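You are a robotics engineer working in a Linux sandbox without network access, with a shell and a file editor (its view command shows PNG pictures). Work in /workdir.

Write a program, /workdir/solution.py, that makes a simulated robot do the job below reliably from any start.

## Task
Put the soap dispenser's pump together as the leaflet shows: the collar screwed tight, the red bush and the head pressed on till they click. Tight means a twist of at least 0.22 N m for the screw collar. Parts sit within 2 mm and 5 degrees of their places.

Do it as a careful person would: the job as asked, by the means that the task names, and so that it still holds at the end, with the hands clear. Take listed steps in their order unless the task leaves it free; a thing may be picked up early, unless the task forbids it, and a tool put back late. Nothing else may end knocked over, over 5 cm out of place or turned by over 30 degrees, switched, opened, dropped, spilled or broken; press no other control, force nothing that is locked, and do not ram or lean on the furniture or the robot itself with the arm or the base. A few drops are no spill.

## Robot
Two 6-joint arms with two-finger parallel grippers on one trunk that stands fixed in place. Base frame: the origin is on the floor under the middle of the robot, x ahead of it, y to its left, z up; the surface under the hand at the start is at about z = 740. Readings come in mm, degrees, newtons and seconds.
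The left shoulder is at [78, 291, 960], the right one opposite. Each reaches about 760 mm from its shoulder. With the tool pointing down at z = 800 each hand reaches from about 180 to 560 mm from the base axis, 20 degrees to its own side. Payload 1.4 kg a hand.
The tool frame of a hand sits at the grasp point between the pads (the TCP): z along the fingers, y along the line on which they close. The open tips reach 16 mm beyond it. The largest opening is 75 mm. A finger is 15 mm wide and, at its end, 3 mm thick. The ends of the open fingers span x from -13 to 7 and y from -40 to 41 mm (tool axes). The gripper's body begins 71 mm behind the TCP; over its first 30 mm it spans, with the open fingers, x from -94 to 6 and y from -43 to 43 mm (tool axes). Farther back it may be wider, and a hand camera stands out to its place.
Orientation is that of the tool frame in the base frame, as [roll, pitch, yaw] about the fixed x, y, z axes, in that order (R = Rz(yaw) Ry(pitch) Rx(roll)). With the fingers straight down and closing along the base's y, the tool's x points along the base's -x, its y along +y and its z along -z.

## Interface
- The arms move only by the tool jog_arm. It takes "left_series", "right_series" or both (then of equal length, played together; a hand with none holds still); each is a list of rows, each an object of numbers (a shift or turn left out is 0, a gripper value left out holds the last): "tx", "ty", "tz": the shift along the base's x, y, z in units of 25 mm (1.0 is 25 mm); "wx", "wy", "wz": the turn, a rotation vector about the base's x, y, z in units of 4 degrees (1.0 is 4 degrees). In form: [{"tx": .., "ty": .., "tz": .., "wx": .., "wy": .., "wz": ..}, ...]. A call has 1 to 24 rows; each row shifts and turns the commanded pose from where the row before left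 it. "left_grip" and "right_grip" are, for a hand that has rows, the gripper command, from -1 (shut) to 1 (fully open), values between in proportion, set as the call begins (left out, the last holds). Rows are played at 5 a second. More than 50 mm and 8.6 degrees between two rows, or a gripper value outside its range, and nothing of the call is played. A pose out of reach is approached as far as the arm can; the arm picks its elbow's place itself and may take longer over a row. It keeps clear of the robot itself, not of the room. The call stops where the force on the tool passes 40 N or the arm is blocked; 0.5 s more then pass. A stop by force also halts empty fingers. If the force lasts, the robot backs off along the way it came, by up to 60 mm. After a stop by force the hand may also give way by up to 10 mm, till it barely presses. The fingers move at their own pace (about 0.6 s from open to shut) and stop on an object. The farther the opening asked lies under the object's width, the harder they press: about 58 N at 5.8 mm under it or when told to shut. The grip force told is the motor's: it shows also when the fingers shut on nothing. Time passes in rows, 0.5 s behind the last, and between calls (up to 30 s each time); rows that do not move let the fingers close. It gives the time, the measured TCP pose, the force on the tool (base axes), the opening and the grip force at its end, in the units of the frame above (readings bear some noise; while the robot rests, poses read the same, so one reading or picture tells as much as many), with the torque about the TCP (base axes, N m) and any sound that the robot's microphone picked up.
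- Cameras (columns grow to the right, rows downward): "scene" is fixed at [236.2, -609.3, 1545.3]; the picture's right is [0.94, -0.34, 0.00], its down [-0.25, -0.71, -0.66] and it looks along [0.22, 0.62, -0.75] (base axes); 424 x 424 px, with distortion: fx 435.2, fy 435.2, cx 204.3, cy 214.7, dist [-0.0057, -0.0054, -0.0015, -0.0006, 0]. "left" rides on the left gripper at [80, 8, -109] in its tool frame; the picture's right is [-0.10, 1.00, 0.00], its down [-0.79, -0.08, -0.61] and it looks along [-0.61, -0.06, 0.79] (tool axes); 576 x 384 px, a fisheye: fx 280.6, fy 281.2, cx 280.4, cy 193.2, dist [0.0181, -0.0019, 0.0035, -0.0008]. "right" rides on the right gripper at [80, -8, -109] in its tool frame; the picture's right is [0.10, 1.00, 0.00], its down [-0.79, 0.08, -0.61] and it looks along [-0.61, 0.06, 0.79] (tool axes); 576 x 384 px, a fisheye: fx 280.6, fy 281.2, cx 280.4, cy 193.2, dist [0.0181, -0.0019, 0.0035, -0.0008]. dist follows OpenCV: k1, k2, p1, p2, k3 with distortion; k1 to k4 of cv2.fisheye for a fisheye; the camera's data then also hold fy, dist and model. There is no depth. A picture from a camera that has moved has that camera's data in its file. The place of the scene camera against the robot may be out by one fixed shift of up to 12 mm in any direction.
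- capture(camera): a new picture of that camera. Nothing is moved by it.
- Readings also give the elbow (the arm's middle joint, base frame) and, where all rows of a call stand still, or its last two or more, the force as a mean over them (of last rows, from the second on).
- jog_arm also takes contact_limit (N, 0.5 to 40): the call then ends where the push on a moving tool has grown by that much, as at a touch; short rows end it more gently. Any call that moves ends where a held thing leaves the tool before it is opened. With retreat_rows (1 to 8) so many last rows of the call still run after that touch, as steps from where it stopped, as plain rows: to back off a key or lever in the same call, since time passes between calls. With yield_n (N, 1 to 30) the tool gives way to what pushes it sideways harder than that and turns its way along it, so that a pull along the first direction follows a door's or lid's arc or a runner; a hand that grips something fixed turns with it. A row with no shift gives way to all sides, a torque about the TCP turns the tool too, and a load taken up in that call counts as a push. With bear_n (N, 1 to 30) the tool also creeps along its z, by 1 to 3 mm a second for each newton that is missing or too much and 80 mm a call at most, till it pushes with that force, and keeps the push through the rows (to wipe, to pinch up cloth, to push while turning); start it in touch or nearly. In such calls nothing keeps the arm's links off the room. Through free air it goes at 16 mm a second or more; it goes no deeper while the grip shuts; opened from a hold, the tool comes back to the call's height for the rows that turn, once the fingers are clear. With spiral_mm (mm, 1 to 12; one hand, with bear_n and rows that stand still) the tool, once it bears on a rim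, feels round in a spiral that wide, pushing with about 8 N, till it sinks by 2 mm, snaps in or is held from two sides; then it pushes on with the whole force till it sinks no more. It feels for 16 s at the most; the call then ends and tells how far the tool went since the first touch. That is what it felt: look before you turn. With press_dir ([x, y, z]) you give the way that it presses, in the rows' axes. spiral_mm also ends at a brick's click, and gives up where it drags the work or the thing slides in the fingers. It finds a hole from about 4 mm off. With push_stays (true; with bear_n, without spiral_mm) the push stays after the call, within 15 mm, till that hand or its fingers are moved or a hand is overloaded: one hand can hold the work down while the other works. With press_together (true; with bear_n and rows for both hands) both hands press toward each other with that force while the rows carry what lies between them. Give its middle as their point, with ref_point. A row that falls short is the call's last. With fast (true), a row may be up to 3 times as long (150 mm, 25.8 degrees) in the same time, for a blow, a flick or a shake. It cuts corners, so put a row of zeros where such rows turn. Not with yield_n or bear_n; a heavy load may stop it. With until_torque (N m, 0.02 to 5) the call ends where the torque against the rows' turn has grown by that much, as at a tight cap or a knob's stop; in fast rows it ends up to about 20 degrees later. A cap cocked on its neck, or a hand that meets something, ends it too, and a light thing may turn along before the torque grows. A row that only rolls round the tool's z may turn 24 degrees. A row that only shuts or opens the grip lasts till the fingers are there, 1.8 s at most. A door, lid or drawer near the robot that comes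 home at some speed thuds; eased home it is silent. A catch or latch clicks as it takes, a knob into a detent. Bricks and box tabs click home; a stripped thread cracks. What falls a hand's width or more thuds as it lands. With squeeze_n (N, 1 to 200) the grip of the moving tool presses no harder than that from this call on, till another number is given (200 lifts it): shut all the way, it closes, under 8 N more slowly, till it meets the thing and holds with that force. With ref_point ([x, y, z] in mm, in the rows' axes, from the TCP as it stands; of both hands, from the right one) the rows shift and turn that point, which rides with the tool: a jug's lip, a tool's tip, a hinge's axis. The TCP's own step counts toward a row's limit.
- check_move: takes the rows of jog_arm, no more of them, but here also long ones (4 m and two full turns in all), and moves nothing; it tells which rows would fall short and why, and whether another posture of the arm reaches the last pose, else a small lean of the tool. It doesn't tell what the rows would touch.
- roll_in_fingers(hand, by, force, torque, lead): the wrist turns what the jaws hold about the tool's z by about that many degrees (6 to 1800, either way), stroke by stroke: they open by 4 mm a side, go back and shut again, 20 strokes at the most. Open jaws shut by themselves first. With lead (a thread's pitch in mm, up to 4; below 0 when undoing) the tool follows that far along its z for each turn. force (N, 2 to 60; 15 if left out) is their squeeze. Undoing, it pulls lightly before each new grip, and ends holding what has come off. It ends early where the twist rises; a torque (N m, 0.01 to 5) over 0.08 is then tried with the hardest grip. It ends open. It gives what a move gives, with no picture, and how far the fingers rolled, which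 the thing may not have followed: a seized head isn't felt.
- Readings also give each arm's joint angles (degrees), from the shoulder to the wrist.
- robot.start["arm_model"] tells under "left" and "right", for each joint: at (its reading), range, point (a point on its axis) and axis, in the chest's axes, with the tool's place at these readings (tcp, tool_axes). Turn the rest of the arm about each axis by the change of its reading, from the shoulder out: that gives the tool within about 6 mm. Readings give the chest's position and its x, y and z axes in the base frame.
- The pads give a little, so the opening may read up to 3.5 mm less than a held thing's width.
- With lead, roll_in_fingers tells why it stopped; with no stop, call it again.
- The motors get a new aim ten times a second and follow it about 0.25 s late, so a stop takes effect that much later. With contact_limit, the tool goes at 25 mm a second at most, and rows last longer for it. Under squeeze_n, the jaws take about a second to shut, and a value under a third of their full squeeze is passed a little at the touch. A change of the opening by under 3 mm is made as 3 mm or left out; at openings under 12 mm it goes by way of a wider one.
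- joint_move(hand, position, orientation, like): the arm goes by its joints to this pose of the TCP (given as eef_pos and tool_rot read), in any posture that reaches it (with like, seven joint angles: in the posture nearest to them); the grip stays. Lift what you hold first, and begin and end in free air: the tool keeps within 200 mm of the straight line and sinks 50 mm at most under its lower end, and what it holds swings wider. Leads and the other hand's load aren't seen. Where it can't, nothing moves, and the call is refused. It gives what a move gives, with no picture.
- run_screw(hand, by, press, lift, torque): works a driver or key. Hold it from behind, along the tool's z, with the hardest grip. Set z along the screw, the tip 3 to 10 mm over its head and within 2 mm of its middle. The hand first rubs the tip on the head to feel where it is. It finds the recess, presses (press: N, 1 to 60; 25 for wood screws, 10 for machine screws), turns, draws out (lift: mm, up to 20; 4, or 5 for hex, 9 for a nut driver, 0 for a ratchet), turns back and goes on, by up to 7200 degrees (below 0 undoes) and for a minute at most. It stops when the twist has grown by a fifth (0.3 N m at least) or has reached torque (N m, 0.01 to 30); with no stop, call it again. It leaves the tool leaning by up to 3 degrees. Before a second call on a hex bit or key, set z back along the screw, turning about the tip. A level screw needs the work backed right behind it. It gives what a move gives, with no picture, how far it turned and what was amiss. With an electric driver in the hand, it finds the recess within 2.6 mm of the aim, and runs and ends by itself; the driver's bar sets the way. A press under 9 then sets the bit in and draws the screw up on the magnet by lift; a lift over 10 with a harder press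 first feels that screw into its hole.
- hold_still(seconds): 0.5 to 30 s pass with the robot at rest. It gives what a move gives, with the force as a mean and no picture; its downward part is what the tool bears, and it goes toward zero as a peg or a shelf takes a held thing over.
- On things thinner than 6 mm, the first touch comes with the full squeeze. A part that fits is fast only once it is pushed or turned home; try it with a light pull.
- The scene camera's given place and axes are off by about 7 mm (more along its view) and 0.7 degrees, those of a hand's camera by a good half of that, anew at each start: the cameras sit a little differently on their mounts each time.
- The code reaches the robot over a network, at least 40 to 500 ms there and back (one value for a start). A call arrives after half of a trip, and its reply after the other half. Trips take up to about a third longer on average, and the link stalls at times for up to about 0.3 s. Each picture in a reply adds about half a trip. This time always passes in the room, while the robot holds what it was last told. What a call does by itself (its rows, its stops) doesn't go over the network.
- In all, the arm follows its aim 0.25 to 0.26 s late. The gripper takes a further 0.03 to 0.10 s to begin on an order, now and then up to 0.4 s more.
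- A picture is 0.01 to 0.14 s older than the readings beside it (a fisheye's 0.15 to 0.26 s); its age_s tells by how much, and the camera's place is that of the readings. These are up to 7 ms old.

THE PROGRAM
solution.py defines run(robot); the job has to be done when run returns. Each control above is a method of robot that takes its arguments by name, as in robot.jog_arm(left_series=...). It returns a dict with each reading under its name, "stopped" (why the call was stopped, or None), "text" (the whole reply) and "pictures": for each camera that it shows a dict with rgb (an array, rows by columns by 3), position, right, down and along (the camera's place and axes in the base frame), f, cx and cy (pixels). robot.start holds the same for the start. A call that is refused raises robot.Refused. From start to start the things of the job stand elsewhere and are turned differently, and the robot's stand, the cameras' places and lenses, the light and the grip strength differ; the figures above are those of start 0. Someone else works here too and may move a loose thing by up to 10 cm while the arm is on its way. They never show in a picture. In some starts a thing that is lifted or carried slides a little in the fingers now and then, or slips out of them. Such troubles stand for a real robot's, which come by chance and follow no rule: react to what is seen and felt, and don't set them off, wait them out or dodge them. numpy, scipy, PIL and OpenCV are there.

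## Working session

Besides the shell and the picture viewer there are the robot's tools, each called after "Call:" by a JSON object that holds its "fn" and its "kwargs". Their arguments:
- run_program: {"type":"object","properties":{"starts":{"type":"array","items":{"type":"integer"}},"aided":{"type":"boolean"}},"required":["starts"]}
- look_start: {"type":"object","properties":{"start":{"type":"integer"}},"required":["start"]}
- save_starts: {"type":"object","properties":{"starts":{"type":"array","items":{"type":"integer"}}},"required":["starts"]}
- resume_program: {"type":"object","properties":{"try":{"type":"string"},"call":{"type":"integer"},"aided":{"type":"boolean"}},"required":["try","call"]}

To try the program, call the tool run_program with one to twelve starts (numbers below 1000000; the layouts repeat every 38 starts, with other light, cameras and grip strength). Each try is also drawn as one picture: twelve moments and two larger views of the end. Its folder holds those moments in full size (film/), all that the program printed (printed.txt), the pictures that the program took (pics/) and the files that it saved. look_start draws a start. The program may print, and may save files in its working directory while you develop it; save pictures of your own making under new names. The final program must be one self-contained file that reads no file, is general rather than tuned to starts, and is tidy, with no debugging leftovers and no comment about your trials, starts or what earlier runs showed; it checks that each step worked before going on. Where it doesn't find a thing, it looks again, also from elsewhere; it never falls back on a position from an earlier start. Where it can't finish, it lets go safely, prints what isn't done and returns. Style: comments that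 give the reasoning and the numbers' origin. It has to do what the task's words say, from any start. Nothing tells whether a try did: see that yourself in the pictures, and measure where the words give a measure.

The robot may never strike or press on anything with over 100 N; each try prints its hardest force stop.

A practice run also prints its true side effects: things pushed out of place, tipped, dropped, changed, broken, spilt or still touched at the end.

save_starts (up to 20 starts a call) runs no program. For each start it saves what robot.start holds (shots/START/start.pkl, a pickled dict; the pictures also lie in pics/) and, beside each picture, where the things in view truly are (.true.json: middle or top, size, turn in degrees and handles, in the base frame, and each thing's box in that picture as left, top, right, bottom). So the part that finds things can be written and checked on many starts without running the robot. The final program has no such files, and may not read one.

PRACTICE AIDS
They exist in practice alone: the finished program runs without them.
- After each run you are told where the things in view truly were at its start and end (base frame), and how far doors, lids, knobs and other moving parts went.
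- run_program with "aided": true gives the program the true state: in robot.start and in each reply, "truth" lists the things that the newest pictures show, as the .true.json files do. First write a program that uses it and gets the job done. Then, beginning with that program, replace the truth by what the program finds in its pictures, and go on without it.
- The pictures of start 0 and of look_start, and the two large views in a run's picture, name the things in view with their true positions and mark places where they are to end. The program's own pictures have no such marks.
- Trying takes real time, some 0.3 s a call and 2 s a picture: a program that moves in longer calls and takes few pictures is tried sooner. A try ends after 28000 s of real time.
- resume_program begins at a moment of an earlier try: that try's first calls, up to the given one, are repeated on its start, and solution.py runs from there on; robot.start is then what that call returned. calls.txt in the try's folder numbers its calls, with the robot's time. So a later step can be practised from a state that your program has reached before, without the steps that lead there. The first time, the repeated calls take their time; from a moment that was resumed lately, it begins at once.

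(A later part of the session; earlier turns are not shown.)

```bash
cd /workdir; cat src/a_geometry.py src/b_solids.py src/c_parts.py
```

```text
import cv2
import numpy as np
from scipy.spatial import ConvexHull
from scipy.spatial.distance import cdist

# ======================================================================================
# Geometry.  Millimetres and degrees throughout; a pose is a 4 x 4 matrix.
# ======================================================================================

EX, EY, EZ = np.eye(3)


def norm(v):
    return np.linalg.norm(v, axis=-1)


def unit(v):
    return v / (norm(v)[..., None] + 1e-12)


def turn(vector):
    """Rotation matrix of a rotation vector."""
    return cv2.Rodrigues(np.radians(np.asarray(vector, float)))[0]


def turn_vector(R):
    """Rotation vector of a rotation matrix (OpenCV's own rounds small turns to zero)."""
    sine = np.array([R[2, 1] - R[1, 2], R[0, 2] - R[2, 0], R[1, 0] - R[0, 1]]) / 2
    cosine = (np.trace(R) - 1) / 2
    if cosine < -0.9:
        return np.degrees(cv2.Rodrigues(np.ascontiguousarray(R))[0].ravel())
    return unit(sine) * np.degrees(np.arctan2(norm(sine), cosine))


def angle(a, b):
    return np.degrees(np.arctan2(norm(np.cross(a, b)), np.sum(a * b, -1)))


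def swing(a, b):
    """The least rotation that takes direction a to direction b."""
    axis = np.cross(a, b)
    if norm(axis) < 1e-9:
        axis = np.cross(a, EX if abs(a[0]) < 0.9 else EY)
    return turn(unit(axis) * angle(a, b))


def pose(place=(0, 0, 0), R=np.eye(3)):
    T = np.eye(4)
    T[:3, :3], T[:3, 3] = R, place
    return T


def inverse(T):
    return pose(-T[:3, :3].T @ T[:3, 3], T[:3, :3].T)


def carry(T, points):
    return np.asarray(points, float) @ T[:3, :3].T + T[:3, 3]


def nudge(T, step):
    """T after a small step (shift, rotation vector) in its own axes."""
    return T @ pose(step[:3], turn(step[3:]))


def gap(A, B):
    """The step that nudges A to B."""
    D = inverse(A) @ B
    return np.r_[D[:3, 3], turn_vector(D[:3, :3])]


def shifted(T, shift):
    return pose(shift) @ T


def slopes(function, size, h=1e-3):
    """Jacobian at zero of a function of `size` numbers."""
    at_zero = function(np.zeros(size))
    return np.array([function(h * e) - at_zero for e in np.eye(size)]).T / h


# ======================================================================================
# Solids: what a body of known shape looks like from a given eye, and what it hides.
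# ======================================================================================

# An outline is a table with one row per point: its place, the edge's direction, the way
# out of the body (zero on a crease, which has the body on both sides), and the length of
# edge that the point stands for.
PLACE, ALONG, OUTWARD, LENGTH = slice(0, 3), slice(3, 6), slice(6, 9), 9
SKIN = 0.3          # a sight line has to go this deep into a body to count as blocked


class Solid:
    """Subclasses give `edges` (place, direction, the two face normals, length, convexity), and
    a ball that holds the body (`middle`, `extent`)."""

    def sharp_outline(self, eye):
        place, along, first, second, length, convex = self.edges
        sight = eye - place
        faces = np.sum(first * sight, 1) > 0, np.sum(second * sight, 1) > 0
        rim = (faces[0] ^ faces[1]) & convex
        crease = faces[0] & faces[1] & (np.sum(first * second, 1) < 0.8)
        return np.c_[place, along, (first + second) * rim[:, None], length][rim | crease]

    def outline(self, eye):
        return self.sharp_outline(eye)


class Round(Solid):
    """A body turned about z.  The profile (radius, height) runs counter-clockwise."""

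    CELLS = 8       # cells per mm of the table that says what lies inside

    def __init__(self, colour, profile, at=(0, 0, 0)):
        self.colour, self.at = colour, np.array(at, float)
        self.profile = V = np.array(profile, float)
        self.sides = np.roll(V, -1, 0) - V
        self.normals = unit(self.sides[:, ::-1] * [1, -1])
        self.low, self.high, self.radius = V[:, 1].min(), V[:, 1].max(), V[:, 0].max()
        rows = []
        for i, (r, z) in enumerate(V):
            count = int(2 * np.pi * r / 0.6)
            a = (np.arange(count) + 0.5) * 2 * np.pi / max(count, 1)
            out, one = np.c_[np.cos(a), np.sin(a), 0 * a], np.ones(count)
            m, n = self.normals[i - 1], self.normals[i]
            rows.append((self.at + r * out + z * EZ, np.cross(EZ, out), m[0] * out + m[1] * EZ,
                         n[0] * out + n[1] * EZ, 0.6 * one, (m[0] * n[1] > m[1] * n[0]) & (one > 0)))
        self.edges = [np.concatenate(column) for column in zip(*rows)]
        self.middle = self.at + (self.low + self.high) / 2 * EZ
        self.extent = np.hypot(self.radius, (self.high - self.low) / 2)
        cells = np.zeros((int((self.high - self.low + 2) * self.CELLS),
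                          int((self.radius + 1) * self.CELLS)), np.uint8)
        corners = (V - [0, self.low - 1]) * self.CELLS * 16
        cv2.fillPoly(cells, [corners.round().astype(np.int32)], 1, shift=4)
        self.cells = cv2.erode(cells, np.ones((2 * round(SKIN * self.CELLS) + 1,) * 2, np.uint8)) > 0

    def outline(self, eye):
        """The sharp edges, and the two lines where the sight grazes each outer wall."""
        rows = [self.sharp_outline(eye)]
        e = eye - self.at
        for (r, z), side, n in zip(self.profile, self.sides, self.normals):
            cosine = (r - n[1] * (e[2] - z) / n[0]) / (norm(e[:2]) + 1e-9) if n[0] > 1e-3 else 2
            if abs(cosine) >= 1:
                continue
            count = max(1, int(norm(side) / 0.6))
            share = (np.arange(count)[:, None] + 0.5) / count
            for a in np.arctan2(e[1], e[0]) + np.arccos(cosine) * np.array([1, -1]):
                out = np.array([np.cos(a), np.sin(a), 0])
                along = side[0] * out + side[1] * EZ
                rest = np.r_[unit(along), n[0] * out + n[1] * EZ, norm(side) / count]
                rows.append(np.c_[self.at + r * out + z * EZ + share * along, np.tile(rest, (count, 1))])
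        return np.vstack(rows)

    def blocks(self, points, eye):
        """Which of the points this body hides: the sight lines are walked through its hull."""
        P, D = points - self.at, unit(eye - points)
        a, b = np.sum(D[:, :2] ** 2, 1) + 1e-9, np.sum(P[:, :2] * D[:, :2], 1)
        root = np.sqrt(np.maximum(b * b - a * (np.sum(P[:, :2] ** 2, 1) - self.radius ** 2), 0))
        ends = np.sort((np.array([[self.low], [self.high]]) - P[:, 2]) / (D[:, 2] + 1e-9), 0)
        near = np.maximum(np.maximum((-b - root) / a, ends[0]), 0)
        far = np.minimum(np.minimum((root - b) / a, ends[1]), norm(eye - points))
        hit = far > near
        if hit.any():
            span = (far - near)[hit]
            steps = near[hit, None] + span[:, None] * np.linspace(0, 1, int(span.max() / 0.8) + 3)
            Q = P[hit, None] + D[hit, None] * steps[..., None]
            i = ((Q[..., 2] - self.low + 1) * self.CELLS + 0.5).astype(int)
            j = (np.hypot(Q[..., 0], Q[..., 1]) * self.CELLS + 0.5).astype(int)
            hit[hit] = self.cells[i, j].any(1)
        return hit

    def distance(self, points):
        P = points - self.at
        d = np.c_[norm(P[:, :2]), P[:, 2]][:, None] - self.profile
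        share = np.clip(np.sum(d * self.sides, 2) / np.sum(self.sides ** 2, 1), 0, 1)
        return norm(d - share[..., None] * self.sides).min(1)


class Block(Solid):
    """The convex hull of some corners."""

    def __init__(self, colour, corners, spacing=1.0):
        self.colour, self.corners = colour, np.array(corners, float)
        self.middle = self.corners.mean(0)
        self.extent = norm(self.corners - self.middle).max()
        hull = ConvexHull(self.corners)
        self.planes = np.unique(hull.equations.round(6), axis=0)
        rows = []
        for i, (triangle, neighbours) in enumerate(zip(hull.simplices, hull.neighbors)):
            for k, j in enumerate(neighbours):
                first, second = hull.equations[[i, j], :3]
                if i < j and first @ second < 0.9999:
                    a, b = self.corners[np.delete(triangle, k)]
                    count = max(1, int(norm(b - a) / spacing))
                    share = (np.arange(count)[:, None] + 0.5) / count
                    rest = unit(b - a), first, second, norm(b - a) / count, True
                    rows.append([a + share * (b - a)] + [np.repeat([v], count, 0) for v in rest])
        self.edges = [np.concatenate(column) for column in zip(*rows)]

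    def blocks(self, points, eye):
        start = points @ self.planes[:, :3].T + self.planes[:, 3] + SKIN
        end = self.planes[:, :3] @ eye + self.planes[:, 3] + SKIN
        crossing = start / (start - end + 1e-12)
        enters = np.where(start > 0, np.where(end > 0, 2, crossing), 0).max(1)
        leaves = np.where((start <= 0) & (end > 0), crossing, 1).min(1)
        return enters < leaves

    def distance(self, points):
        return (points @ self.planes[:, :3].T + self.planes[:, 3]).max(-1)


def box(colour, xs, ys, zs, spacing=1.0):
    return Block(colour, [(x, y, z) for x in xs for y in ys for z in zs], spacing)


def cup(colour, outer, inner, low, high, at=(0, 0, 0)):
    return Round(colour, [(inner, low), (outer, low), (outer, high), (inner, high)], at)


def hidden(points, eye, bodies):
    """Which points the bodies [(solids, pose)] hide from the eye."""
    out = np.zeros(len(points), bool)
    for solids, T in bodies:
        back = inverse(T)
        P, e = carry(back, points), carry(back, eye)
        sight = unit(P - e)
        for solid in solids:
            near = ~out & (norm(np.cross(sight, solid.middle - e)) < solid.extent)
            if near.any():
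                out[near] = solid.blocks(P[near], e)
    return out


# ======================================================================================
# The things of the job.
# ======================================================================================
DIM = dict(
    ring=dict(R=16.5, H=10, zf=6, rs=12.6, c=1.0, zc=2., ri=11.4),
    barrel=dict(R=15, H=80, r=10.15, ri=8.6, z1=68.7, z2=71.6, c=1., zc=2.),
    tube=dict(R=8, H=70, z=60, r=3, ri=6.5),
    ball=dict(R=6),
    spring=dict(R=8.3, H=36),
    piston=dict(R=8.4, H=67, z=12, r=4.5, c=.8, ct=1.0),
    bush=dict(R=10.5, H=15, z=6.5, rs=8.6, ri=5.1, c=.8),
    collar=dict(R=20.5, H=22.6, ri=11.4, t=3),
    head=dict(R=16, H=24.4, z=15.3, r=7.9, L=41.2, w0=6.5, w1=3.4, a0=17, a1=18.5, b0=23.2, b1=23),
    bottle=dict(R=30, H=142, z1=106, z2=123.9, r=16, ri=13.2, l1=34.5, l2=89.5, c=2.),
    long=dict(L=160, W=44.2, rs=7, rp=11.8, hp=20, rr=16.3, hr=19.6, rg=5.3, hg=25.6),
    short=dict(L=128, W=44.2, rb=13.7, ra=5, ha=18, rg=4.4, hg=31.4, rh=11.3, hh=20),
)
def make(name, **over):
    p = type('P', (), {**DIM[name], **over})
    if name == 'ring':
        return [Round('orange', [(p.ri, 0), (p.rs - p.c, 0), (p.rs, p.zc), (p.rs, p.zf), (p.R, p.zf), (p.R, p.H), (p.ri, p.H)])]
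    if name == 'barrel':
        return [Round('white', [(4, 0), (p.r - p.c, 0), (p.r, p.zc), (p.r, p.z1), (p.R, p.z1), (p.R, p.z2), (p.r, p.z2), (p.r, p.H), (p.ri, p.H), (p.ri, 6), (4, 2)])]
    if name == 'tube':
        return [Round('yellow', [(0, 0), (p.r, 0), (p.r, p.z), (p.R, p.z), (p.R, p.H), (p.ri, p.H), (2, p.H - 6), (0, p.H - 6)])]
    if name == 'ball':
        return [Round('blue', [(p.R * np.sin(a), p.R * (1 - np.cos(a))) for a in np.linspace(0, np.pi, 19)])]
    if name == 'spring':
        return [Round('steel', [(0, 0), (p.R, 0), (p.R, p.H), (0, p.H)])]
    if name == 'piston':
        return [Round('grey', [(0, 0), (p.R - p.c, 0), (p.R, p.c), (p.R, p.z - p.c), (p.R - p.c, p.z), (p.r, p.z), (p.r, p.H - p.ct), (p.r - p.ct, p.H), (0, p.H)])]
    if name == 'bush':
        return [Round('crimson', [(p.ri + 1, 0), (p.rs - p.c, 0), (p.rs, p.c), (p.rs, p.z), (p.R, p.z), (p.R, p.H), (p.ri, p.H), (p.ri, 1)])]
    if name == 'collar':
        return [Round('teal', [(17.5, 0), (p.R, 0), (p.R, p.H), (p.ri, p.H), (p.ri, p.H - p.t), (17.5, p.H - p.t)])]
    if name == 'head':
        return [Round('teal', [(5, 0), (p.r, 0), (p.r, p.z), (p.R, p.z), (p.R, p.H), (0, p.H), (0, 12), (5, 12)]),
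                Block('teal', [(y, s * w, z) for s in (1, -1) for w, y, z in ((p.w0, 13, p.a0), (p.w0, 13, p.b0), (p.w1, p.L, p.a1), (p.w1, p.L, p.b1))])]
    if name == 'bottle':
        return [Round('green', [(0, 0), (p.R - p.c, 0), (p.R, p.c), (p.R, p.l1), (0, p.l1)]),
                Round('teal', [(0, p.l1), (p.R + .1, p.l1), (p.R + .1, p.l2), (0, p.l2)]),
                Round('green', [(0, p.l2), (p.R, p.l2), (p.R, p.z1), (p.r, p.z2), (p.r, p.H), (p.ri, p.H), (p.ri, 100), (0, 100)])]
    if name == 'long':
        return [box('wood', (-p.L, p.L), (-p.W, p.W), (0, 12), 2), cup('wood', p.rs, 4, 12, 74, (128, 0, 0)), cup('wood', p.rp, p.rp - 2.5, 12, p.hp, (64, 0, 0)),
                cup('wood', p.rr, p.rr - 2.5, 12, p.hr), cup('wood', p.rg, 0, 12, p.hg, (-64, 0, 0))]
    if name == 'short':
        return [box('wood', (-p.L, p.L), (-p.W, p.W), (0, 12), 2), cup('wood', p.rb, p.rb - 2.5, 12, 62, (-96, 0, 0)), cup('wood', p.ra, p.ra - 2, 12, p.ha, (-32, 0, 0)),
                cup('wood', p.rg, 0, 12, p.hg, (32, 0, 0)), cup('wood', p.rh, p.rh - 2.5, 12, p.hh, (96, 0, 0))]
SHAPES = {name: make(name) for name in DIM}
SHAPES['leaflet'] = [Block('white', [(x, y, z) for y in (-210, 210) for x, z in ((0, 0), (193, 0), (133, 265))], 4)]


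def gripper(opening):
    """The fingers (a tip and a root each) and, last, the body behind them, in the tool's frame.
    A section gives z, the edge towards the camera and the far edge (x), inner and outer face (y)."""
    sections = [(15.1, 6.9, -5.9, -0.1, 2.6), (-12.9, 7.9, -29.6, 0.7, 6.8), (-58, 9.5, -67.8, 2.1, 23.7)]
    rings = [[(near, inner, z), (near, outer, z), (far, inner, z), (far, inner + 2, z)]
             for z, near, far, inner, outer in sections]
    fingers = [Block('black', (np.array(a + b) + [0, opening / 2, 0]) * [1, side, 1])
               for a, b in zip(rings, rings[1:]) for side in (1, -1)]
    reach = max(45, opening / 2 + 26)
    return fingers + [box('black', (-94, 11), (-reach, reach), (-130, -53), 20)]
```

```bash
cd /workdir; cat src/d_view.py src/e_belief.py
```

```text
# ======================================================================================
# Pictures, and fitting a known shape to one.
# ======================================================================================

# Colours as the hand cameras see them beside the grey table: hue, its play, and the least
# saturation; for the pale and dark ones, the range of brightness (the table has 100).
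HUES = {'crimson': (1, 4, 0.55), 'orange': (10.5, 4, 0.55), 'wood': (33, 5, 0.35),
        'yellow': (45.5, 4.5, 0.35), 'teal': (184, 14, 0.22), 'blue': (223, 12, 0.4)}
GREYS = {'green': (30, 300), 'white': (50, 300), 'steel': (10, 300), 'grey': (25, 70), 'black': (1, 48)}


def ramp(x, zero, one):
    return np.clip((x - zero) / (one - zero), 0, 1)


class View:
    """A hand camera's picture, scaled so that the grey table reads 100 in every channel."""

    def __init__(self, picture, table_grey):
        self.rgb = (picture['rgb'] * (100 / np.asarray(table_grey))).astype(np.float32)
        self.focal = np.array([picture['f'], picture['fy']])
        self.centre = np.array([picture['cx'], picture['cy']])
        self.bend = np.r_[np.asarray(picture['dist'])[::-1], 1]
        self.soft = cv2.GaussianBlur(self.rgb, (0, 0), 0.8)
        self.light = self.rgb.mean(2)
        self.chroma = self.rgb @ np.exp(2j * np.pi * np.arange(3) / 3) / (self.light + 8)
        self.maps = {}

    def pixel(self, points):
        off = norm(points[..., :2]) + 1e-9
        theta = np.arctan2(off, points[..., 2])
        scale = theta * np.polyval(self.bend, theta ** 2) / off
        return self.centre + self.focal * points[..., :2] * scale[..., None]

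    def ray(self, pixels):
        m = (np.asarray(pixels, float) - self.centre) / self.focal
        theta = bent = norm(m) + 1e-9
        for _ in range(5):
            theta = bent / np.polyval(self.bend, theta ** 2)
        return np.concatenate([m * (np.sin(theta) / bent)[..., None], np.cos(theta)[..., None]], -1)

    def shows(self, pixels, border=4):
        """Inside the frame and the lens's circle."""
        size = np.array(self.rgb.shape[1::-1])
        return (((pixels > border) & (pixels < size - 1 - border)).all(-1)
                & (norm(pixels - self.centre) < 285 - border))

    def likeness(self, colour):
        """For each pixel, 0 to 1: how well it matches a colour, in light or in shade."""
        if colour not in self.maps:
            strength = np.abs(self.chroma)
            if colour in HUES:
                hue, play, least = HUES[colour]
                turned = self.chroma * np.exp(-1j * np.radians(hue))
                like = (ramp(turned.real, 0.55 * least, least)
                        * ramp(np.abs(np.angle(turned, deg=True)), 1.7 * play, play))
            else:
                # Warm and cool light shift greys along the hue of 38 degrees; green lies across that.
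                green = (self.chroma * np.exp(-1j * np.radians(128))).real
                dark, bright = GREYS[colour]
                like = (ramp(self.light, 0.7 * dark, dark) * ramp(self.light, 1.3 * bright, bright)
                        * ramp(strength, 0.35, 0.22)
                        * (ramp(green, 0.03, 0.07) if colour == 'green' else ramp(green, 0.1, 0.06)))
            self.maps[colour] = like.astype(np.float32)
        return self.maps[colour]


def sample(image, pixels, how=cv2.INTER_LINEAR):
    return cv2.remap(image, pixels.astype(np.float32), None, how, borderMode=cv2.BORDER_REPLICATE)


class Outline:
    """The points of a body's outline that a view shows, about `spacing` pixels apart.
    T is the body's pose and `others` lists (solids, pose), all in the camera's frame.
    `trusted` picks the rows of the outline to use."""

    def __init__(self, view, solids, T, others=(), spacing=2.0, trusted=None):
        eye = inverse(T)[:3, 3]
        parts = [solid.outline(eye) for solid in solids]
        rows = np.vstack(parts)
        colours = np.repeat([solid.colour for solid in solids], [len(part) for part in parts])
        P = carry(T, rows[:, PLACE])
        length = rows[:, LENGTH] * norm(np.cross(rows[:, ALONG] @ T[:3, :3].T, unit(P)))
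        covered = np.cumsum(length / norm(P) * view.focal[0] * (1 if trusted is None else trusted(rows)))
        self.spacing = max(spacing, covered[-1] * spacing / 1200)       # long outlines are thinned
        keep = np.diff((covered / self.spacing).astype(int), prepend=0) > 0
        keep[keep] = ~hidden(P[keep], np.zeros(3), [(solids, T)])
        self.whole = keep.sum()
        keep[keep] = view.shows(view.pixel(P[keep])) & ~hidden(P[keep], np.zeros(3), others)
        self.view, self.rows, self.colours = view, rows[keep], colours[keep]
        self.on_rim = norm(self.rows[:, OUTWARD]) > 0
        self.count = keep.sum()

    def project(self, T):
        """Pixels, their normals (out of the body), and how a nudge of T moves them that way."""
        view, local, R = self.view, self.rows[:, PLACE], T[:3, :3]
        P = carry(T, local)
        pixels = view.pixel(P)
        J = np.stack([view.pixel(P + 1e-3 * axis) - pixels for axis in R.T], -1) * 1e3
        along = unit(np.einsum('nij,nj->ni', J, self.rows[:, ALONG]))
        normals = along[:, ::-1] * [1, -1]
        outward = np.einsum('nij,nj->ni', J, self.rows[:, OUTWARD])
        normals *= np.where(np.sum(normals * outward, 1) < 0, -1, 1)[:, None]
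        by_shift = np.einsum('ni,nij->nj', normals, J)
        return pixels, normals, np.c_[by_shift, np.radians(np.cross(local, by_shift))]

    def likeness(self, pixels):
        """How well the pixels (one row per point) match the colour of each point's solid."""
        out = np.zeros(pixels.shape[:2], np.float32)
        for colour in set(self.colours):
            mine = self.colours == colour
            out[mine] = sample(self.view.likeness(colour), pixels[mine])
        return out

    def edges(self, pixels, normals, reach):
        """Edges in the picture across each point: their offsets, and how much each looks like ours."""
        t = np.arange(-reach - 2, reach + 2.1, 0.5)
        line = pixels[:, None] + normals[:, None] * t[:, None]
        aside = (normals[:, ::-1] * [-1, 1])[:, None]
        rgb = sum(sample(self.view.rgb, line + k * aside, cv2.INTER_CUBIC) for k in (-1, 0, 1)) / 3
        step = norm(rgb[:, 2:] - rgb[:, :-2])
        before, here, after = step[:, 2:-4], step[:, 3:-3], step[:, 4:-2]
        offsets = t[4:-4] + 0.25 * np.clip((before - after) / np.minimum(before - 2 * here + after, -1e-6), -1, 1)
        like = self.likeness(line)
        colour = np.where(self.on_rim[:, None], like[:, :-8], np.minimum(like[:, :-8], like[:, 8:]))
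        # Grain gives steps of up to 4 per pixel; a step of 8 counts half.
        worth = ((here >= before) & (here > after)) * here ** 2 / (here ** 2 + 8 ** 2)
        return offsets, worth * (0.1 + 0.9 * colour)

    def search(self, T, reach):
        """The shift in the picture, within `reach` pixels, that lays the outline best on edges."""
        pixels, normals, _ = self.project(T)
        stride = 1 if reach < 14 else 2
        t = np.arange(-(reach // stride), reach // stride + 1) * stride
        shifts = np.stack(np.meshgrid(t, t), -1).reshape(-1, 2)
        at, n = pixels[:, None] + shifts, normals[:, None]
        aside = n[..., ::-1] * [-1, 1]
        soft = self.view.soft
        across = norm(sample(soft, at + 1.2 * n) - sample(soft, at - 1.2 * n))
        along = norm(sample(soft, at + 1.2 * aside) - sample(soft, at - 1.2 * aside))
        score = np.maximum(across - along, 0) / (across + 12) * (0.1 + 0.9 * self.likeness(at - 2 * n))
        score = score.mean(0) * (1 - 0.15 * (norm(shifts) / reach) ** 2)
        return shifts[score.argmax()]


class Fit:
    """A body's pose in a view, from a guess with covariance `doubt` (in the body's own axes).

    It holds the pose T; what the picture alone says of the nudge from the guess (`info`, `pull`,
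    as Belief.learn takes them); the `count` of outline points in sight; the `share` of them that
    lie on an edge; and the `surprise`, in standard deviations, of the pose found."""

    # Blur and shading move all edges of a body alike, which no number of points averages out:
    # by about this many pixels sideways, downward and out of the body.
    COMMON = np.array([0.12, 0.12, 0.2])

    def __init__(self, view, solids, guess, doubt, others=(), trusted=None):
        self.T, self.share, self.count, self.surprise = guess, 0.0, 0, np.inf
        prior = np.linalg.inv(doubt)
        outline = Outline(view, solids, guess, others, 4.0, trusted)
        if outline.count < 4:
            return
        _, normals, J = outline.project(guess)
        play = np.sqrt(np.sum(J @ doubt * J, 1).max())
        if play > 1.2:
            shift = outline.search(guess, int(min(3 * play + 1, 40)))
            left = np.linalg.inv(J.T @ J + prior)
            self.T = nudge(guess, left @ J.T @ (normals @ shift))
            bend = J - normals @ np.linalg.lstsq(normals, J, rcond=None)[0]
            play = np.sqrt(np.sum(bend @ doubt * bend, 1).mean())
        start = np.clip(1.5 * play, 1.2, 5)
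        # Each point is drawn to the edges near it; `blur` says how near, and shrinks.
        for k, blur in enumerate([*np.geomspace(start, 0.7, 3 + int(2 * start)), 0.7, 0.7]):
            if k % 3 == 0:
                outline = Outline(view, solids, self.T, others, 2.0, trusted)
                if outline.count < 8:
                    return
            pixels, normals, J = outline.project(self.T)
            offsets, worth = outline.edges(pixels, normals, int(2 * blur + 2))
            worth = worth * np.exp(-0.5 * (offsets / blur) ** 2)
            total = worth.sum(1)
            self.found = total / (total + 0.15)
            misses = np.sum(worth * offsets, 1) / (total + 1e-9) + J @ gap(guess, self.T)
            A = np.c_[J, normals, outline.on_rim]
            weighed = A.T * self.found / 0.5 ** 2
            H, g = weighed @ A, weighed @ misses
            drop = H[:6, 6:] @ np.linalg.inv(H[6:, 6:] + np.diag(self.COMMON ** -2))
            self.info, self.pull = H[:6, :6] - drop @ H[6:, :6], g[:6] - drop @ g[6:]
            step = np.linalg.solve(self.info + prior, self.pull)
            self.T = nudge(guess, step)
        self.outline, self.count, self.share = outline, outline.count, self.found.mean()
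        self.surprise = np.sqrt(step @ prior @ step)


# ======================================================================================
# The arms' build, and the belief about where everything truly is.
# ======================================================================================

TABLE = 740.0
SIDES = ('left', 'right')
SHOULDERS = {'left': (60, 300, 960), 'right': (60, -300, 960)}
# From robot.start['arm_model']: for each joint the offset that leads to it, its axis and its
# built-in bend.  The joints are base, shoulder, elbow, wrist pitch, wrist yaw and roll.
LINKS = [((0, 0, 0), 2, 0), ((20, 0, 0), 1, 0), ((0, 0, 264), 1, -13.76),
         ((0, 0, 252.24), 1, 13.76), ((0, 0, 74), 0, 0), ((0, 0, 0), 2, 0)]
TOOL = pose((44, 0, 166.3))
# The joints' ranges, less a few degrees; the elbow is also kept off its straight position.
RANGES = np.array([(-140, 140), (-80, 110), (28, 168), (-84, 84), (-84, 84), (-113, 113)])
MOUNTS = {'left': pose((80, 8, -109), turn((-28.50, -31.35, 91.73))),
          'right': pose((80, -8, -109), turn((-30.61, -27.72, 81.03)))}
# Half the slack between each motor and its link, measured with the hand cameras.
SLACK = np.array([0.11, 0.025, 0.0, 0.03, 0.085, 0.03])


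def links(q):
    """The frames behind the six joints and the tool's frame, from the arm's base.  q may be a stack."""
    T, frames = np.eye(4), []
    for j, (offset, axis, bend) in enumerate(LINKS):
        a, u, v = np.radians(q[..., j] + bend), (axis + 1) % 3, (axis + 2) % 3
        step = np.zeros(q.shape[:-1] + (4, 4)) + pose(offset)
        step[..., u, u] = step[..., v, v] = np.cos(a)
        step[..., v, u], step[..., u, v] = np.sin(a), -np.sin(a)
        T = T @ step
        frames.append(T)
    return np.stack(frames + [T @ TOOL], -3)


def joints_for(T):
    """The joint angles for tool poses given from the arm's base; NaN where out of reach."""
    R = T[..., :3, :3]
    x, y, z = np.moveaxis(T[..., :3, 3] - R @ TOOL[:3, 3], -1, 0)
    base = np.arctan2(y, x)
    c, s = np.cos(base)[..., None], np.sin(base)[..., None]
    ahead, aside = c * R[..., 0, :] + s * R[..., 1, :], c * R[..., 1, :] - s * R[..., 0, :]
    dip = np.arctan2(ahead[..., 2], R[..., 2, 2]) % (2 * np.pi)
    upper, fore, wrist = (LINKS[j][0][2] for j in (2, 3, 4))
    r, z = np.hypot(x, y) - LINKS[1][0][0] - wrist * np.sin(dip), z - wrist * np.cos(dip)
    cosine = (r * r + z * z - upper ** 2 - fore ** 2) / (2 * upper * fore)
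    elbow = np.arccos(np.where(np.abs(cosine) < 1, cosine, np.nan))
    shoulder = np.arctan2(r, z) - np.arctan2(fore * np.sin(elbow), upper + fore * np.cos(elbow))
    q = [base, shoulder, elbow, dip - shoulder - elbow, -np.arcsin(np.clip(aside[..., 2], -1, 1)),
         np.arctan2(aside[..., 0], aside[..., 1])]
    return np.degrees(np.stack(q, -1)) - [bend for _, _, bend in LINKS]


def adjoint(T):
    """Turns a nudge of the frame T into the same motion as a nudge of the frame T is given in."""
    A = np.kron(np.eye(2), T[:3, :3])
    A[:3, 3:] = np.radians(np.cross(T[:3, 3], T[:3, :3].T).T)
    return A


def joint_levers(q):
    """The nudge of the tool for one degree of each joint."""
    frames = links(q)
    back = inverse(frames[6])
    return np.array([adjoint(back @ frames[j])[:, 3 + LINKS[j][1]] for j in range(6)]).T


def error_terms(q):
    """How an arm's 16 joint errors add to its motors' angles: six fixed offsets, the droop of the
    four loaded joints (as the sine of their link's lean), and six that wander as the arm moves."""
    lean = np.radians(np.cumsum(q[..., 1:4], -1))
    A = np.zeros(q.shape + (16,)) + np.c_[np.eye(6), np.zeros((6, 4)), np.eye(6)]
    A[..., [1, 2, 3], [6, 7, 8]] = np.sin(lean)
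    A[..., 4, 9] = -np.sin(np.radians(q[..., 4])) * np.cos(lean[..., 2])
    return A


def spread(*deviations):
    return np.diag(np.square(np.array(deviations, float)))


class Known:
    """A pose T, and by J how it is nudged by an error in each number of the belief."""

    def __init__(self, T, J):
        self.T, self.J = T, J

    def __matmul__(self, other):
        if isinstance(other, Known):
            return Known(self.T @ other.T, adjoint(inverse(other.T)) @ self.J + other.J)
        return Known(self.T @ other, adjoint(inverse(other)) @ self.J)

    def seen_from(self, other):
        return Known(inverse(other.T), -adjoint(other.T) @ other.J) @ self


class Belief:
    """One Kalman filter over the arms' errors, the cameras' mounts and the things' poses.

    The readings are several millimetres and degrees off, and the parts fit within one; so every
    picture is used to learn the arms along with the things.  A thing's pose is kept in the frame
    that it moves with: the room's, a hand's or another thing's."""

    WANDER = np.array([0.07, 0.05, 0.05, 0.08, 0.08, 0.08])     # what the model leaves unexplained

    def __init__(self, things):
        names = [side + what for side in SIDES for what in (' base', ' mount', ' joints')] + list(things)
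        ends = np.cumsum([16 if name.endswith('joints') else 6 for name in names])
        self.slots = {name: slice(a, b) for name, a, b in zip(names, np.r_[0, ends], ends)}
        self.cov = np.zeros((ends[-1], ends[-1]))
        self.values, self.frames = {}, {}
        self.motors, self.slack = {}, {side: np.zeros(6) for side in SIDES}
        # The deviations are those of the arms and mounts from one setting-up to the next.
        for side in SIDES:
            self.put(side + ' base', pose(SHOULDERS[side]), spread(8, 5, 4, 0.4, 0.9, 0.4))
            self.put(side + ' mount', MOUNTS[side], spread(2.5, 2.5, 5, 0.35, 0.35, 0.35))
            slot = self.slots[side + ' joints']
            self.values[side + ' joints'] = np.r_[np.zeros(6), 0.2, 0.1, 0.3, 0.3, np.zeros(6)]
            self.cov[slot, slot] = spread(0.8, 0.8, 0.8, 2.5, 2.5, 2.5, 0.4, 0.4, 0.4, 0.4, *self.WANDER)

    def fixed(self, T):
        return Known(T, np.zeros((6, len(self.cov))))

    def own(self, name):
        return Known(self.values[name], np.eye(len(self.cov))[self.slots[name]])

    def put(self, name, known, noise, frame='room'):
        """Sets a pose (plain or Known) within a frame, with added noise in its own axes."""
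        known, slot = known if isinstance(known, Known) else self.fixed(known), self.slots[name]
        across = known.J @ self.cov
        within = across @ known.J.T + noise
        self.cov[slot], self.cov[:, slot] = across, across.T
        self.cov[slot, slot] = within
        self.values[name], self.frames[name] = known.T, frame

    def attach(self, name, frame, noise):
        self.put(name, self.where(name).seen_from(self.where(frame)), noise, frame)

    def loosen(self, name, noise):
        self.cov[self.slots[name], self.slots[name]] += noise

    def forget(self, name):
        self.values.pop(name, None)
        self.frames.pop(name, None)

    def true_joints(self, side, q):
        return q + error_terms(q) @ self.values[side + ' joints']

    def where(self, name):
        """The Known pose in the room of a thing, or of a hand's tool."""
        if name == 'room':
            return self.fixed(np.eye(4))
        if name not in SIDES:
            return self.where(self.frames[name]) @ self.own(name)
        q = self.true_joints(name, self.motors[name]) + self.slack[name]
        arm = self.fixed(links(q)[6])
        arm.J[:, self.slots[name + ' joints']] = joint_levers(q) @ error_terms(self.motors[name])
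        return self.own(name + ' base') @ arm

    def at(self, name):
        """The same as a plain pose."""
        if name == 'room':
            return np.eye(4)
        if name not in SIDES:
            return self.at(self.frames[name]) @ self.values[name]
        return self.values[name + ' base'] @ links(self.true_joints(name, self.motors[name]) + self.slack[name])[6]

    def camera(self, side):
        return self.where(side) @ self.own(side + ' mount')

    def doubt(self, known):
        return known.J @ self.cov @ known.J.T

    def learn(self, known, info, pull):
        """Takes in a measured nudge of a Known pose, as its information and information * nudge."""
        gain = self.cov @ known.J.T @ np.linalg.inv(np.eye(6) + info @ self.doubt(known))
        step = gain @ pull
        self.cov = self.cov - gain @ info @ known.J @ self.cov
        self.cov = (self.cov + self.cov.T) / 2
        for name, value in self.values.items():
            mine = step[self.slots[name]]
            self.values[name] = nudge(value, mine) if value.ndim == 2 else value + mine

    def move(self, side, q):
        """Takes in the motors' new angles.  The links trail them by the slack."""
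        change = q - self.motors.get(side, q)
        slack = np.clip(self.slack[side] - change, -SLACK, SLACK)
        self.shake(side, 1 - np.exp(-norm(change) / 25), 0.3 * np.abs(slack - self.slack[side]))
        self.motors[side], self.slack[side] = q, slack

    def shake(self, side, share, extra=0.0):
        """Forgets a share of the arm's wandering errors."""
        end = self.slots[side + ' joints'].stop
        slot, kept = slice(end - 6, end), 1 - share
        self.values[side + ' joints'][-6:] *= kept
        self.cov[slot] *= kept
        self.cov[:, slot] *= kept
        self.cov[slot, slot] += np.diag((1 - kept ** 2) * self.WANDER ** 2 + extra ** 2)
```

```bash
cd /workdir; cat src/f_arm.py src/g_room.py src/h_eyes.py
```

```text
# ======================================================================================
# Moving an arm.
# ======================================================================================

class Trouble(Exception):
    """A step didn't work; the text says how."""


# Friction stops each motor this far short of its aim, give or take SCATTER (degrees).
DEAD_BAND = np.array([0.19, 0.48, 0.40, 0.28, 0.31, 0.25])
SCATTER = 0.13
OPEN = 75.0


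def between(A, B, share):
    """The pose part of the way from A to B, on a straight line."""
    return nudge(A, share * gap(A, B))


class Arm:
    """Moves are planned in the motors' angles and handed over as rows of tool steps, so that each
    joint's dead band can be made up for by itself."""

    def __init__(self, side, robot, belief):
        self.side, self.robot, self.belief = side, robot, belief
        self.other, self.load, self.grey = None, None, None
        self.note(robot.start)
        self.aim = self.q.copy()        # where the motors were last told to go
        self.bias = np.zeros(6)         # the aim, less the reading, at which a motor doesn't push

    @property
    def q(self):
        return self.belief.motors[self.side]

    @property
    def tool(self):
        return self.belief.at(self.side)

    def note(self, reply):
        """Takes the readings of a reply.  The joint angles are rounded to 0.1 degree, which is
        0.7 mm at the tool, so they are refined by the tool's and the elbow's readings."""
        side, mirror = self.side, 1 if self.side == 'right' else -1
        a = reply[side + '_joint angles']
        rough = np.array([mirror * a[0], a[1], a[3], a[4], mirror * (a[5] - 90), mirror * a[6]])
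        roll, pitch, yaw = reply[side + '_tool_rot']
        read = pose(np.subtract(reply[side + '_eef_pos'], SHOULDERS[side]),
                    turn(yaw * EZ) @ turn(pitch * EY) @ turn(roll * EX))
        elbow = np.subtract(reply[side + '_elbow'], SHOULDERS[side])

        def misses(step):
            frames = links(rough + step)
            off = gap(read, frames[6])
            return np.r_[step / 0.04, off[:3] / 0.1, off[3:] / 0.04, (frames[2, :3, 3] - elbow) / 0.1]

        self.belief.move(side, rough - np.linalg.lstsq(slopes(misses, 6), misses(np.zeros(6)), rcond=None)[0])
        self.opening = reply[side + '_grip_width']
        self.force = np.array(reply.get(side + '_mean force', reply[side + '_wrist_force']))
        self.reply = reply

    def motors_for(self, T):
        """The motors' angles that truly put the tool at T (or a stack); NaN where none do."""
        true = joints_for(inverse(self.belief.values[self.side + ' base']) @ T)
        q = true
        for _ in range(2):
            q = q + true - self.belief.true_joints(self.side, q)
        return np.where(((q > RANGES[:, 0]) & (q < RANGES[:, 1])).all(-1, keepdims=True), q, np.nan)

    def frames(self, q):
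        return self.belief.values[self.side + ' base'] @ links(self.belief.true_joints(self.side, q))

    def play(self, aims, opening=None, **options):
        """Sends the motors through the aims, one a row.  Returns why it stopped short, or None."""
        if opening is not None:
            options[self.side + '_grip'] = float(np.clip(2 * opening / OPEN - 1, -1, 1))
        for first in range(0, len(aims), 24):
            batch = np.array([self.aim, *aims[first:first + 24]])
            tools = links(batch)[:, 6]
            steps = [np.r_[(B - A)[:3, 3] / 25, turn_vector(B[:3, :3] @ A[:3, :3].T) / 4]
                     for A, B in zip(tools, tools[1:])]
            rows = [dict(zip(('tx', 'ty', 'tz', 'wx', 'wy', 'wz'), step.tolist())) for step in steps]
            self.note(self.robot.jog_arm(**{self.side + '_series': rows}, **options))
            self.aim = batch[-1]
            # After a stop, or a row that fell short, the robot's own aim is about where the arm is.
            if self.reply['stopped']:
                self.aim = self.q + self.bias
                return self.reply['stopped']
        return None

    def follow(self, path, pace=30.0, free=True, **options):
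        """Goes through motor angles, `pace` mm a row at most, leading each joint by its dead band.
        In `free` air, what is left of the way teaches the bias."""
        aims, start, way = [], self.q, np.zeros(6)
        for a, b in zip([start, *path], path):
            tools = links(a + (b - a) * np.linspace(0, 1, 5)[:, None])[:, 6]
            steps = np.array([gap(A, B) for A, B in zip(tools, tools[1:])])
            count = int(4 * max(norm(steps[:, :3]).max() / pace, norm(steps[:, 3:]).max() / 6.5,
                                np.abs(b - a).max() / 40)) + 1
            way = np.clip((b - a) / 0.1, -1, 1)
            aims += [a + (b - a) * k / count + self.bias + way * DEAD_BAND for k in range(1, count + 1)]
        stopped = self.play(aims + aims[-1:], **options)
        if free and not stopped:
            short = path[-1] - self.q
            if np.abs(short).max() > 2.5:
                self.aim = self.q + self.bias
                return 'fell short'
            self.bias += 0.3 * short * (np.abs(b - a) > 0.3)
        return stopped

    def straight(self, goal, start=None):
        """Motor angles along the straight line to the tool pose `goal`."""
        start = self.tool if start is None else start
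        step = gap(start, goal)
        count = int(max(norm(step[:3]) / 10, norm(step[3:]) / 5)) + 1
        return self.motors_for(np.array([between(start, goal, k / count) for k in range(1, count + 1)]))

    def line(self, goal, pace=15.0, **options):
        path = self.straight(goal)
        if np.isnan(path).any():
            raise Trouble('a straight move leaves the reach of the arm')
        return self.follow(path, pace, **options)

    def step_joints(self, change):
        """A small move of some joints, while the others rest in the middle of their dead bands."""
        way, start = np.sign(change), self.q
        change = change + (way * SLACK + self.belief.slack[self.side]) * (way != 0)
        aim = start + change + self.bias + way * DEAD_BAND
        self.play([(self.aim + aim) / 2, aim])
        self.bias += 0.35 * np.clip(start + change - self.q, -0.5, 0.5)

    def settle(self, goal, tip, across=0.4, along=1.0, tilt=1.0, axis=EZ, tries=10):
        """Brings the tool's point `tip` to where it is in the pose `goal`, within tolerances across
        and along an axis of the room.  Every joint that moves adds its scatter, so each step
        takes the few joints that promise the least error.  Returns whether it got there."""
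        to_axis = swing(axis, EZ)
        for attempt in range(tries + 1):
            T = self.tool
            into = to_axis @ T[:3, :3]
            weigh = np.diag(1 / np.array([across, across, along, tilt, tilt, 5 * tilt]))
            weigh = weigh @ np.kron(np.eye(2), into) @ adjoint(pose(-tip))
            miss = weigh @ gap(T, goal)
            if max(norm(miss[:2]), abs(miss[2]), norm(miss[3:])) < 1:
                return True
            if attempt == tries:
                return False
            levers, best = weigh @ joint_levers(self.q), (np.inf, None)
            for chosen in (np.arange(1, 64)[:, None] >> np.arange(6)) % 2 > 0:
                A, change = levers[:, chosen], np.zeros(6)
                change[chosen] = np.linalg.solve(A.T @ A + 1e-3 * np.eye(chosen.sum()), A.T @ miss)
                # Scatter counts half: an unlucky step can be taken again.
                cost = norm(miss - levers @ change) ** 2 + 0.5 * SCATTER ** 2 * np.sum(A * A)
                best = min(best, (cost, change), key=lambda option: option[0])
            self.step_joints(best[1])

    def fingers(self, opening, squeeze=None):
        options = {} if squeeze is None else {'squeeze_n': squeeze}
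        self.play([self.aim] * (1 if squeeze is None else 6), opening, **options)

    def photo(self):
        picture = self.robot.capture(camera=self.side)['pictures'][self.side]
        return View(picture, self.grey)


# ======================================================================================
# Keeping clear: the arms as balls, against the things as the belief has them.
# ======================================================================================

STAND = [box('grey', (-200, 140), (-380, 380), (0, 895), 200)] + [
    cup('grey', 75, 0, 895, 1020, (x, y, 0)) for x, y, _ in SHOULDERS.values()]
FAR = 40.0          # clearances are told up to this


def finger_balls(opening):
    """Balls (x, y, z, radius) that fill the two fingers, in the tool's frame."""
    balls = []
    for z in (14.5, 12, 9, 5, 0, -6, -13, -22, -33, -46):
        radius = np.interp(z, (-58, -13, 16), (11, 3.1, 1.3))
        near, far = np.interp(z, (-58, 16), (9.5, 7)) - radius, np.interp(z, (-58, 16), (-68, -5.5)) + radius
        y = opening / 2 + radius + np.interp(z, (-58, 16), (2, 0))
        for x in np.linspace(near, far, int((near - far) / max(2 * radius, 4)) + 2):
            balls += [(x, y, z, radius), (x, -y, z, radius)]
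    return np.array(balls)


def arm_balls(side, opening):
    """Balls round an arm, by link.  Those far from the fingertips are made larger, as a small
    turn of the hand moves them more."""
    reach = max(26, opening / 2 + 5)
    body = [(x, y, -76, 27) for x in (-76, -44, -10) for y in np.linspace(-reach, reach, 4)]
    motor = [(-44, 0, -110, 42), (-44, 0, -140, 42)]
    camera = [(x, MOUNTS[side][1, 3], -111, radius) for x, radius in ((82, 24), (55, 15), (30, 15), (5, 15))]
    return {1: np.array([(0, 0, z, 50) for z in (150, 210)]),
            2: np.array([(0, 0, z, 48) for z in (0, 65, 130, 190, 252)]),
            4: np.array([(0, 0, 0, 48)]),
            6: np.vstack([finger_balls(opening), body, motor, camera])}


def load_balls(name):
    """Balls round a carried thing, in its own frame."""
    balls = []
    for solid in SHAPES[name]:
        if isinstance(solid, Round):
            ends = min(solid.radius / 2, (solid.high - solid.low) / 2)
            heights = np.linspace(solid.low + ends, solid.high - ends, int((solid.high - solid.low) / 10) + 2)
            balls += [(0, 0, z, solid.radius) for z in heights]
        else:
            balls += [(*corner, 3) for corner in solid.corners]
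    return np.array(balls)


def placed_balls(arm, q, opening, with_load):
    """Centres (posture, ball, xyz) and radii of an arm's balls for a stack of postures."""
    frames, sets = arm.frames(q), arm_balls(arm.side, opening)
    if with_load and arm.load:
        balls = load_balls(arm.load)
        sets[6] = np.vstack([sets[6], np.c_[carry(arm.belief.values[arm.load], balls[:, :3]), balls[:, 3]]])
    centres = [np.einsum('nij,mj->nmi', frames[:, k, :3, :3], balls[:, :3]) + frames[:, k, None, :3, 3]
               for k, balls in sets.items()]
    return np.concatenate(centres, 1), np.concatenate([balls[:, 3] for balls in sets.values()])


def ball_clearance(centres, radii, bodies):
    """The least distance, for each row of balls, to the bodies [(solids, pose)]."""
    out = np.full(centres.shape[:2], FAR)
    radii = np.broadcast_to(radii, out.shape)
    for solids, T in bodies:
        back = inverse(T)
        for solid in solids:
            near = norm(centres - carry(T, solid.middle)) < solid.extent + radii + FAR
            if near.any():
                out[near] = np.minimum(out[near], solid.distance(carry(back, centres[near])) - radii[near])
    return out.min(1)


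def standing(belief, skip=()):
    """The things that aren't in a hand, as (solids, pose)."""
    return [(SHAPES[name], belief.at(name)) for name in SHAPES
            if name in belief.values and name not in skip and belief.frames[name] not in SIDES]


def clearance(arm, q, opening=None, skip=(), with_load=False, mind_other=True):
    """How far the arm stays from everything, in each of a stack of postures (-FAR if NaN)."""
    out, real = np.full(len(q), -FAR), ~np.isnan(q).any(1)
    if real.any():
        centres, radii = placed_balls(arm, q[real], arm.opening if opening is None else opening, with_load)
        least = np.minimum((centres[..., 2] - radii).min(1) - TABLE,
                           ball_clearance(centres, radii, standing(arm.belief, skip) + [(STAND, np.eye(4))]))
        out[real] = np.minimum(least, apart(centres, radii, arm.other, arm.other.q[None]) if mind_other else FAR)
    return out


def apart(centres, radii, other, q):
    """The least distance of each row of balls to the other arm in the postures q."""
    theirs, sizes = placed_balls(other, q, other.opening, True)
    # Of the fingers' many small balls, every third will do at this distance.
    mine, used = (radii > 12) | (np.arange(len(radii)) % 3 == 0), (sizes > 12) | (np.arange(len(sizes)) % 3 == 0)
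    gaps = cdist(centres[:, mine].reshape(-1, 3), theirs[:, used].reshape(-1, 3)) - np.tile(sizes[used], len(q))
    return (gaps.min(1).reshape(len(centres), -1) - radii[mine]).min(1) - 6


def route(arm, goal, room=14.0):
    """Postures that take the arm and its load to the posture `goal`, `room` mm clear of everything
    (less close to either end, if it begins or ends in a tight place).  None if there is no way."""
    start = arm.q
    ends = clearance(arm, np.array([start, goal]), with_load=True)
    tips = arm.frames(np.array([start, goal]))[:, 6, :3, 3]

    def free(a, b):
        q = a + (b - a) * np.linspace(0, 1, int(np.abs(b - a).max() / 1.5) + 2)[:, None]
        away = norm(arm.frames(q)[:, 6, None, :3, 3] - tips)
        return (clearance(arm, q, with_load=True) >= np.minimum(room, (ends - 1 + 0.1 * away).min(1))).all()

    def raised(q, shoulder, elbow=0.0):
        return np.clip(q + [0, -shoulder, elbow, shoulder - elbow, 0, 0], *RANGES.T)

    if free(start, goal):
        return [goal]
    lifts = [(7, 0), (14, 0), (14, 10), (22, 0), (25, 20), (32, 10), (40, 30)]
    ups = [q for q in (raised(start, *lift) for lift in lifts) if free(start, q)] + [start]
    downs = [q for q in (raised(goal, *lift) for lift in lifts) if free(q, goal)] + [goal]
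    pairs = sorted(((a, b) for a in ups for b in downs), key=lambda p: norm(p[0] - start) + norm(p[1] - goal))
    for a, b in pairs[1:]:
        if free(a, b):
            return [a, b, goal]
    for via in np.random.default_rng(0).normal(HOME[arm.side], (25, 12, 15, 20, 20, 25), (60, 6)):
        via = np.clip(via, *RANGES.T)
        if clearance(arm, via[None], with_load=True)[0] > room:
            a = next((q for q in ups if free(q, via)), None)
            b = next((q for q in downs if a is not None and free(via, q)), None)
            if b is not None:
                return [a, via, b, goal]
    return None


def hand_turn(heading, pitch):
    """The hand with its fingers down, then swung forward by `pitch`, seen to face `heading`."""
    return turn(heading * EZ) @ turn(-pitch * EY) @ np.diag([-1.0, 1, -1])


# Where an arm waits: above its own side of the table, clear of the middle.
HOME = {side: joints_for(pose((250, 40 * sign, 60), hand_turn(0, 15))) for side, sign in zip(SIDES, (1, -1))}


def travel(arm, goal, pace=35.0):
    path = route(arm, goal)
    if path is None:
        raise Trouble('no free way for the %s arm' % arm.side)
    stopped = arm.follow(path, pace)
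    if stopped:
        raise Trouble('the %s arm stopped: %s' % (arm.side, stopped))


# ======================================================================================
# Looking: pictures go into the belief.
# ======================================================================================

FIT_SLACK = spread(0.15, 0.15, 0.15, 0.2, 0.2, 0.2)


def sight_blockers(arm, camera, skip=()):
    """Everything that may stand in the way of a camera at this pose, in its frame."""
    belief, back = arm.belief, inverse(camera)
    things = [(SHAPES[name], belief.at(name)) for name in SHAPES if name in belief.values and name not in skip]
    return [(solids, back @ T) for solids, T in things + [(gripper(arm.other.opening), arm.other.tool)]] + [
        (gripper(arm.opening), inverse(belief.values[arm.side + ' mount']))]


def learn_mount(arm, view):
    """The fingers' outline tells how the camera sits on the hand.  Only their ends are alike."""
    belief = arm.belief
    seen = belief.fixed(np.eye(4)).seen_from(belief.own(arm.side + ' mount'))
    fit = Fit(view, gripper(arm.opening), seen.T, belief.doubt(seen) + FIT_SLACK,
              trusted=lambda rows: (rows[:, 2] > -44) & (norm(rows[:, OUTWARD]) > 0) & (np.abs(rows[:, 2] + 12.9) > 0.01))
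    if fit.share > 0.6:
        belief.learn(seen, fit.info / 2, fit.pull / 2)
    return fit


def fit_thing(arm, view, name):
    belief = arm.belief
    camera = belief.camera(arm.side)
    seen = belief.where(name).seen_from(camera)
    return seen, Fit(view, SHAPES[name], seen.T, belief.doubt(seen) + FIT_SLACK, sight_blockers(arm, camera.T, [name]))


def look(arm, names, view=None):
    """Takes a picture and learns from each of the named things that is found where the belief
    has it.  Returns name: True (found), False (in sight, but not there) or None (out of sight)."""
    view, found = view or arm.photo(), {}
    for name in names:
        seen, fit = fit_thing(arm, view, name)
        found[name] = None if fit.count < 15 else bool(fit.share > 0.55 and fit.surprise < 5)
        if found[name]:
            arm.belief.learn(seen, fit.info, fit.pull)
    return found


def table_grey(picture):
    """The table's colour in this camera: the commonest near-grey where the table should be."""
    view = View(picture, (100, 100, 100))
    camera = pose(picture['position'], np.c_[picture['right'], picture['down'], picture['along']])
    spots = np.array([(x, y, TABLE) for x in range(220, 640, 8) for y in range(-450, 450, 8)])
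    pixels = view.pixel(carry(inverse(camera), spots))
    # The gripper fills the lower middle of the picture.
    pixels = pixels[view.shows(pixels) & (pixels[:, 1] < 150 + 0.4 * np.abs(pixels[:, 0] - 280))]
    colours = sample(view.rgb, pixels[None])[0] + 1
    grey = np.median(colours, 0)
    for _ in range(3):
        ratio = np.log(colours / grey)
        grey = np.median(colours[(np.ptp(ratio, axis=1) < 0.12) & (np.abs(ratio.mean(1)) < 0.4)], 0)
    return grey


def vantage(arm, points, headings, best_heading, avoid=None, distances=(150, 180, 220), dips=(15, 25, 35)):
    """A posture from which the arm's camera sees all the points past its own fingers.  `headings`
    and `dips` are directions of sight to choose from; `avoid` holds postures of the other arm."""
    middle, mount = np.mean(points, 0), arm.belief.values[arm.side + ' mount']
    options = np.array([(h, dip, d, aside, pitch) for h in headings for dip in dips for d in distances
                        for aside in (-40, -25, 0, 25, 40) for pitch in range(50 - dip, 90 - dip, 10)], float)
    turns = {key: hand_turn(*key) for key in {(h + aside, pitch) for h, _, _, aside, pitch in options}}
    tools = np.tile(np.eye(4), (len(options), 1, 1))
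    tools[:, :3, :3] = [turns[h + aside, pitch] for h, _, _, aside, pitch in options]
    h, dip = np.radians(options[:, :2].T)
    sight = np.c_[np.cos(h) * np.cos(dip), np.sin(h) * np.cos(dip), -np.sin(dip)]
    tools[:, :3, 3] = middle - options[:, 2:3] * sight - tools[:, :3, :3] @ mount[:3, 3]
    q = arm.motors_for(tools)
    cost = (options[:, 2] / 10 + np.abs(options[:, 0] - best_heading) / 5 + np.abs(options[:, 1] - np.median(dips)) / 5
            + np.abs(options[:, 3]) / 25 + np.abs(q[:, 4]) / 40)
    hand = [(gripper(arm.opening), np.eye(4))]
    for k in np.argsort(cost)[:np.isfinite(cost).sum()]:
        local = carry(inverse(tools[k]), points)
        seen = unit(carry(inverse(mount), local))
        # The picture spans 39 degrees up and down and 57 to the sides.
        if (np.abs(seen[:, :2]) > (0.75, 0.56)).any() or hidden(local, mount[:3, 3], hand).any():
            continue
        if clearance(arm, q[k:k + 1], mind_other=avoid is None)[0] < 16:
            continue
        if avoid is None or apart(*placed_balls(arm, q[k:k + 1], arm.opening, False), arm.other, avoid)[0] > 22:
            return q[k]
    return None
```

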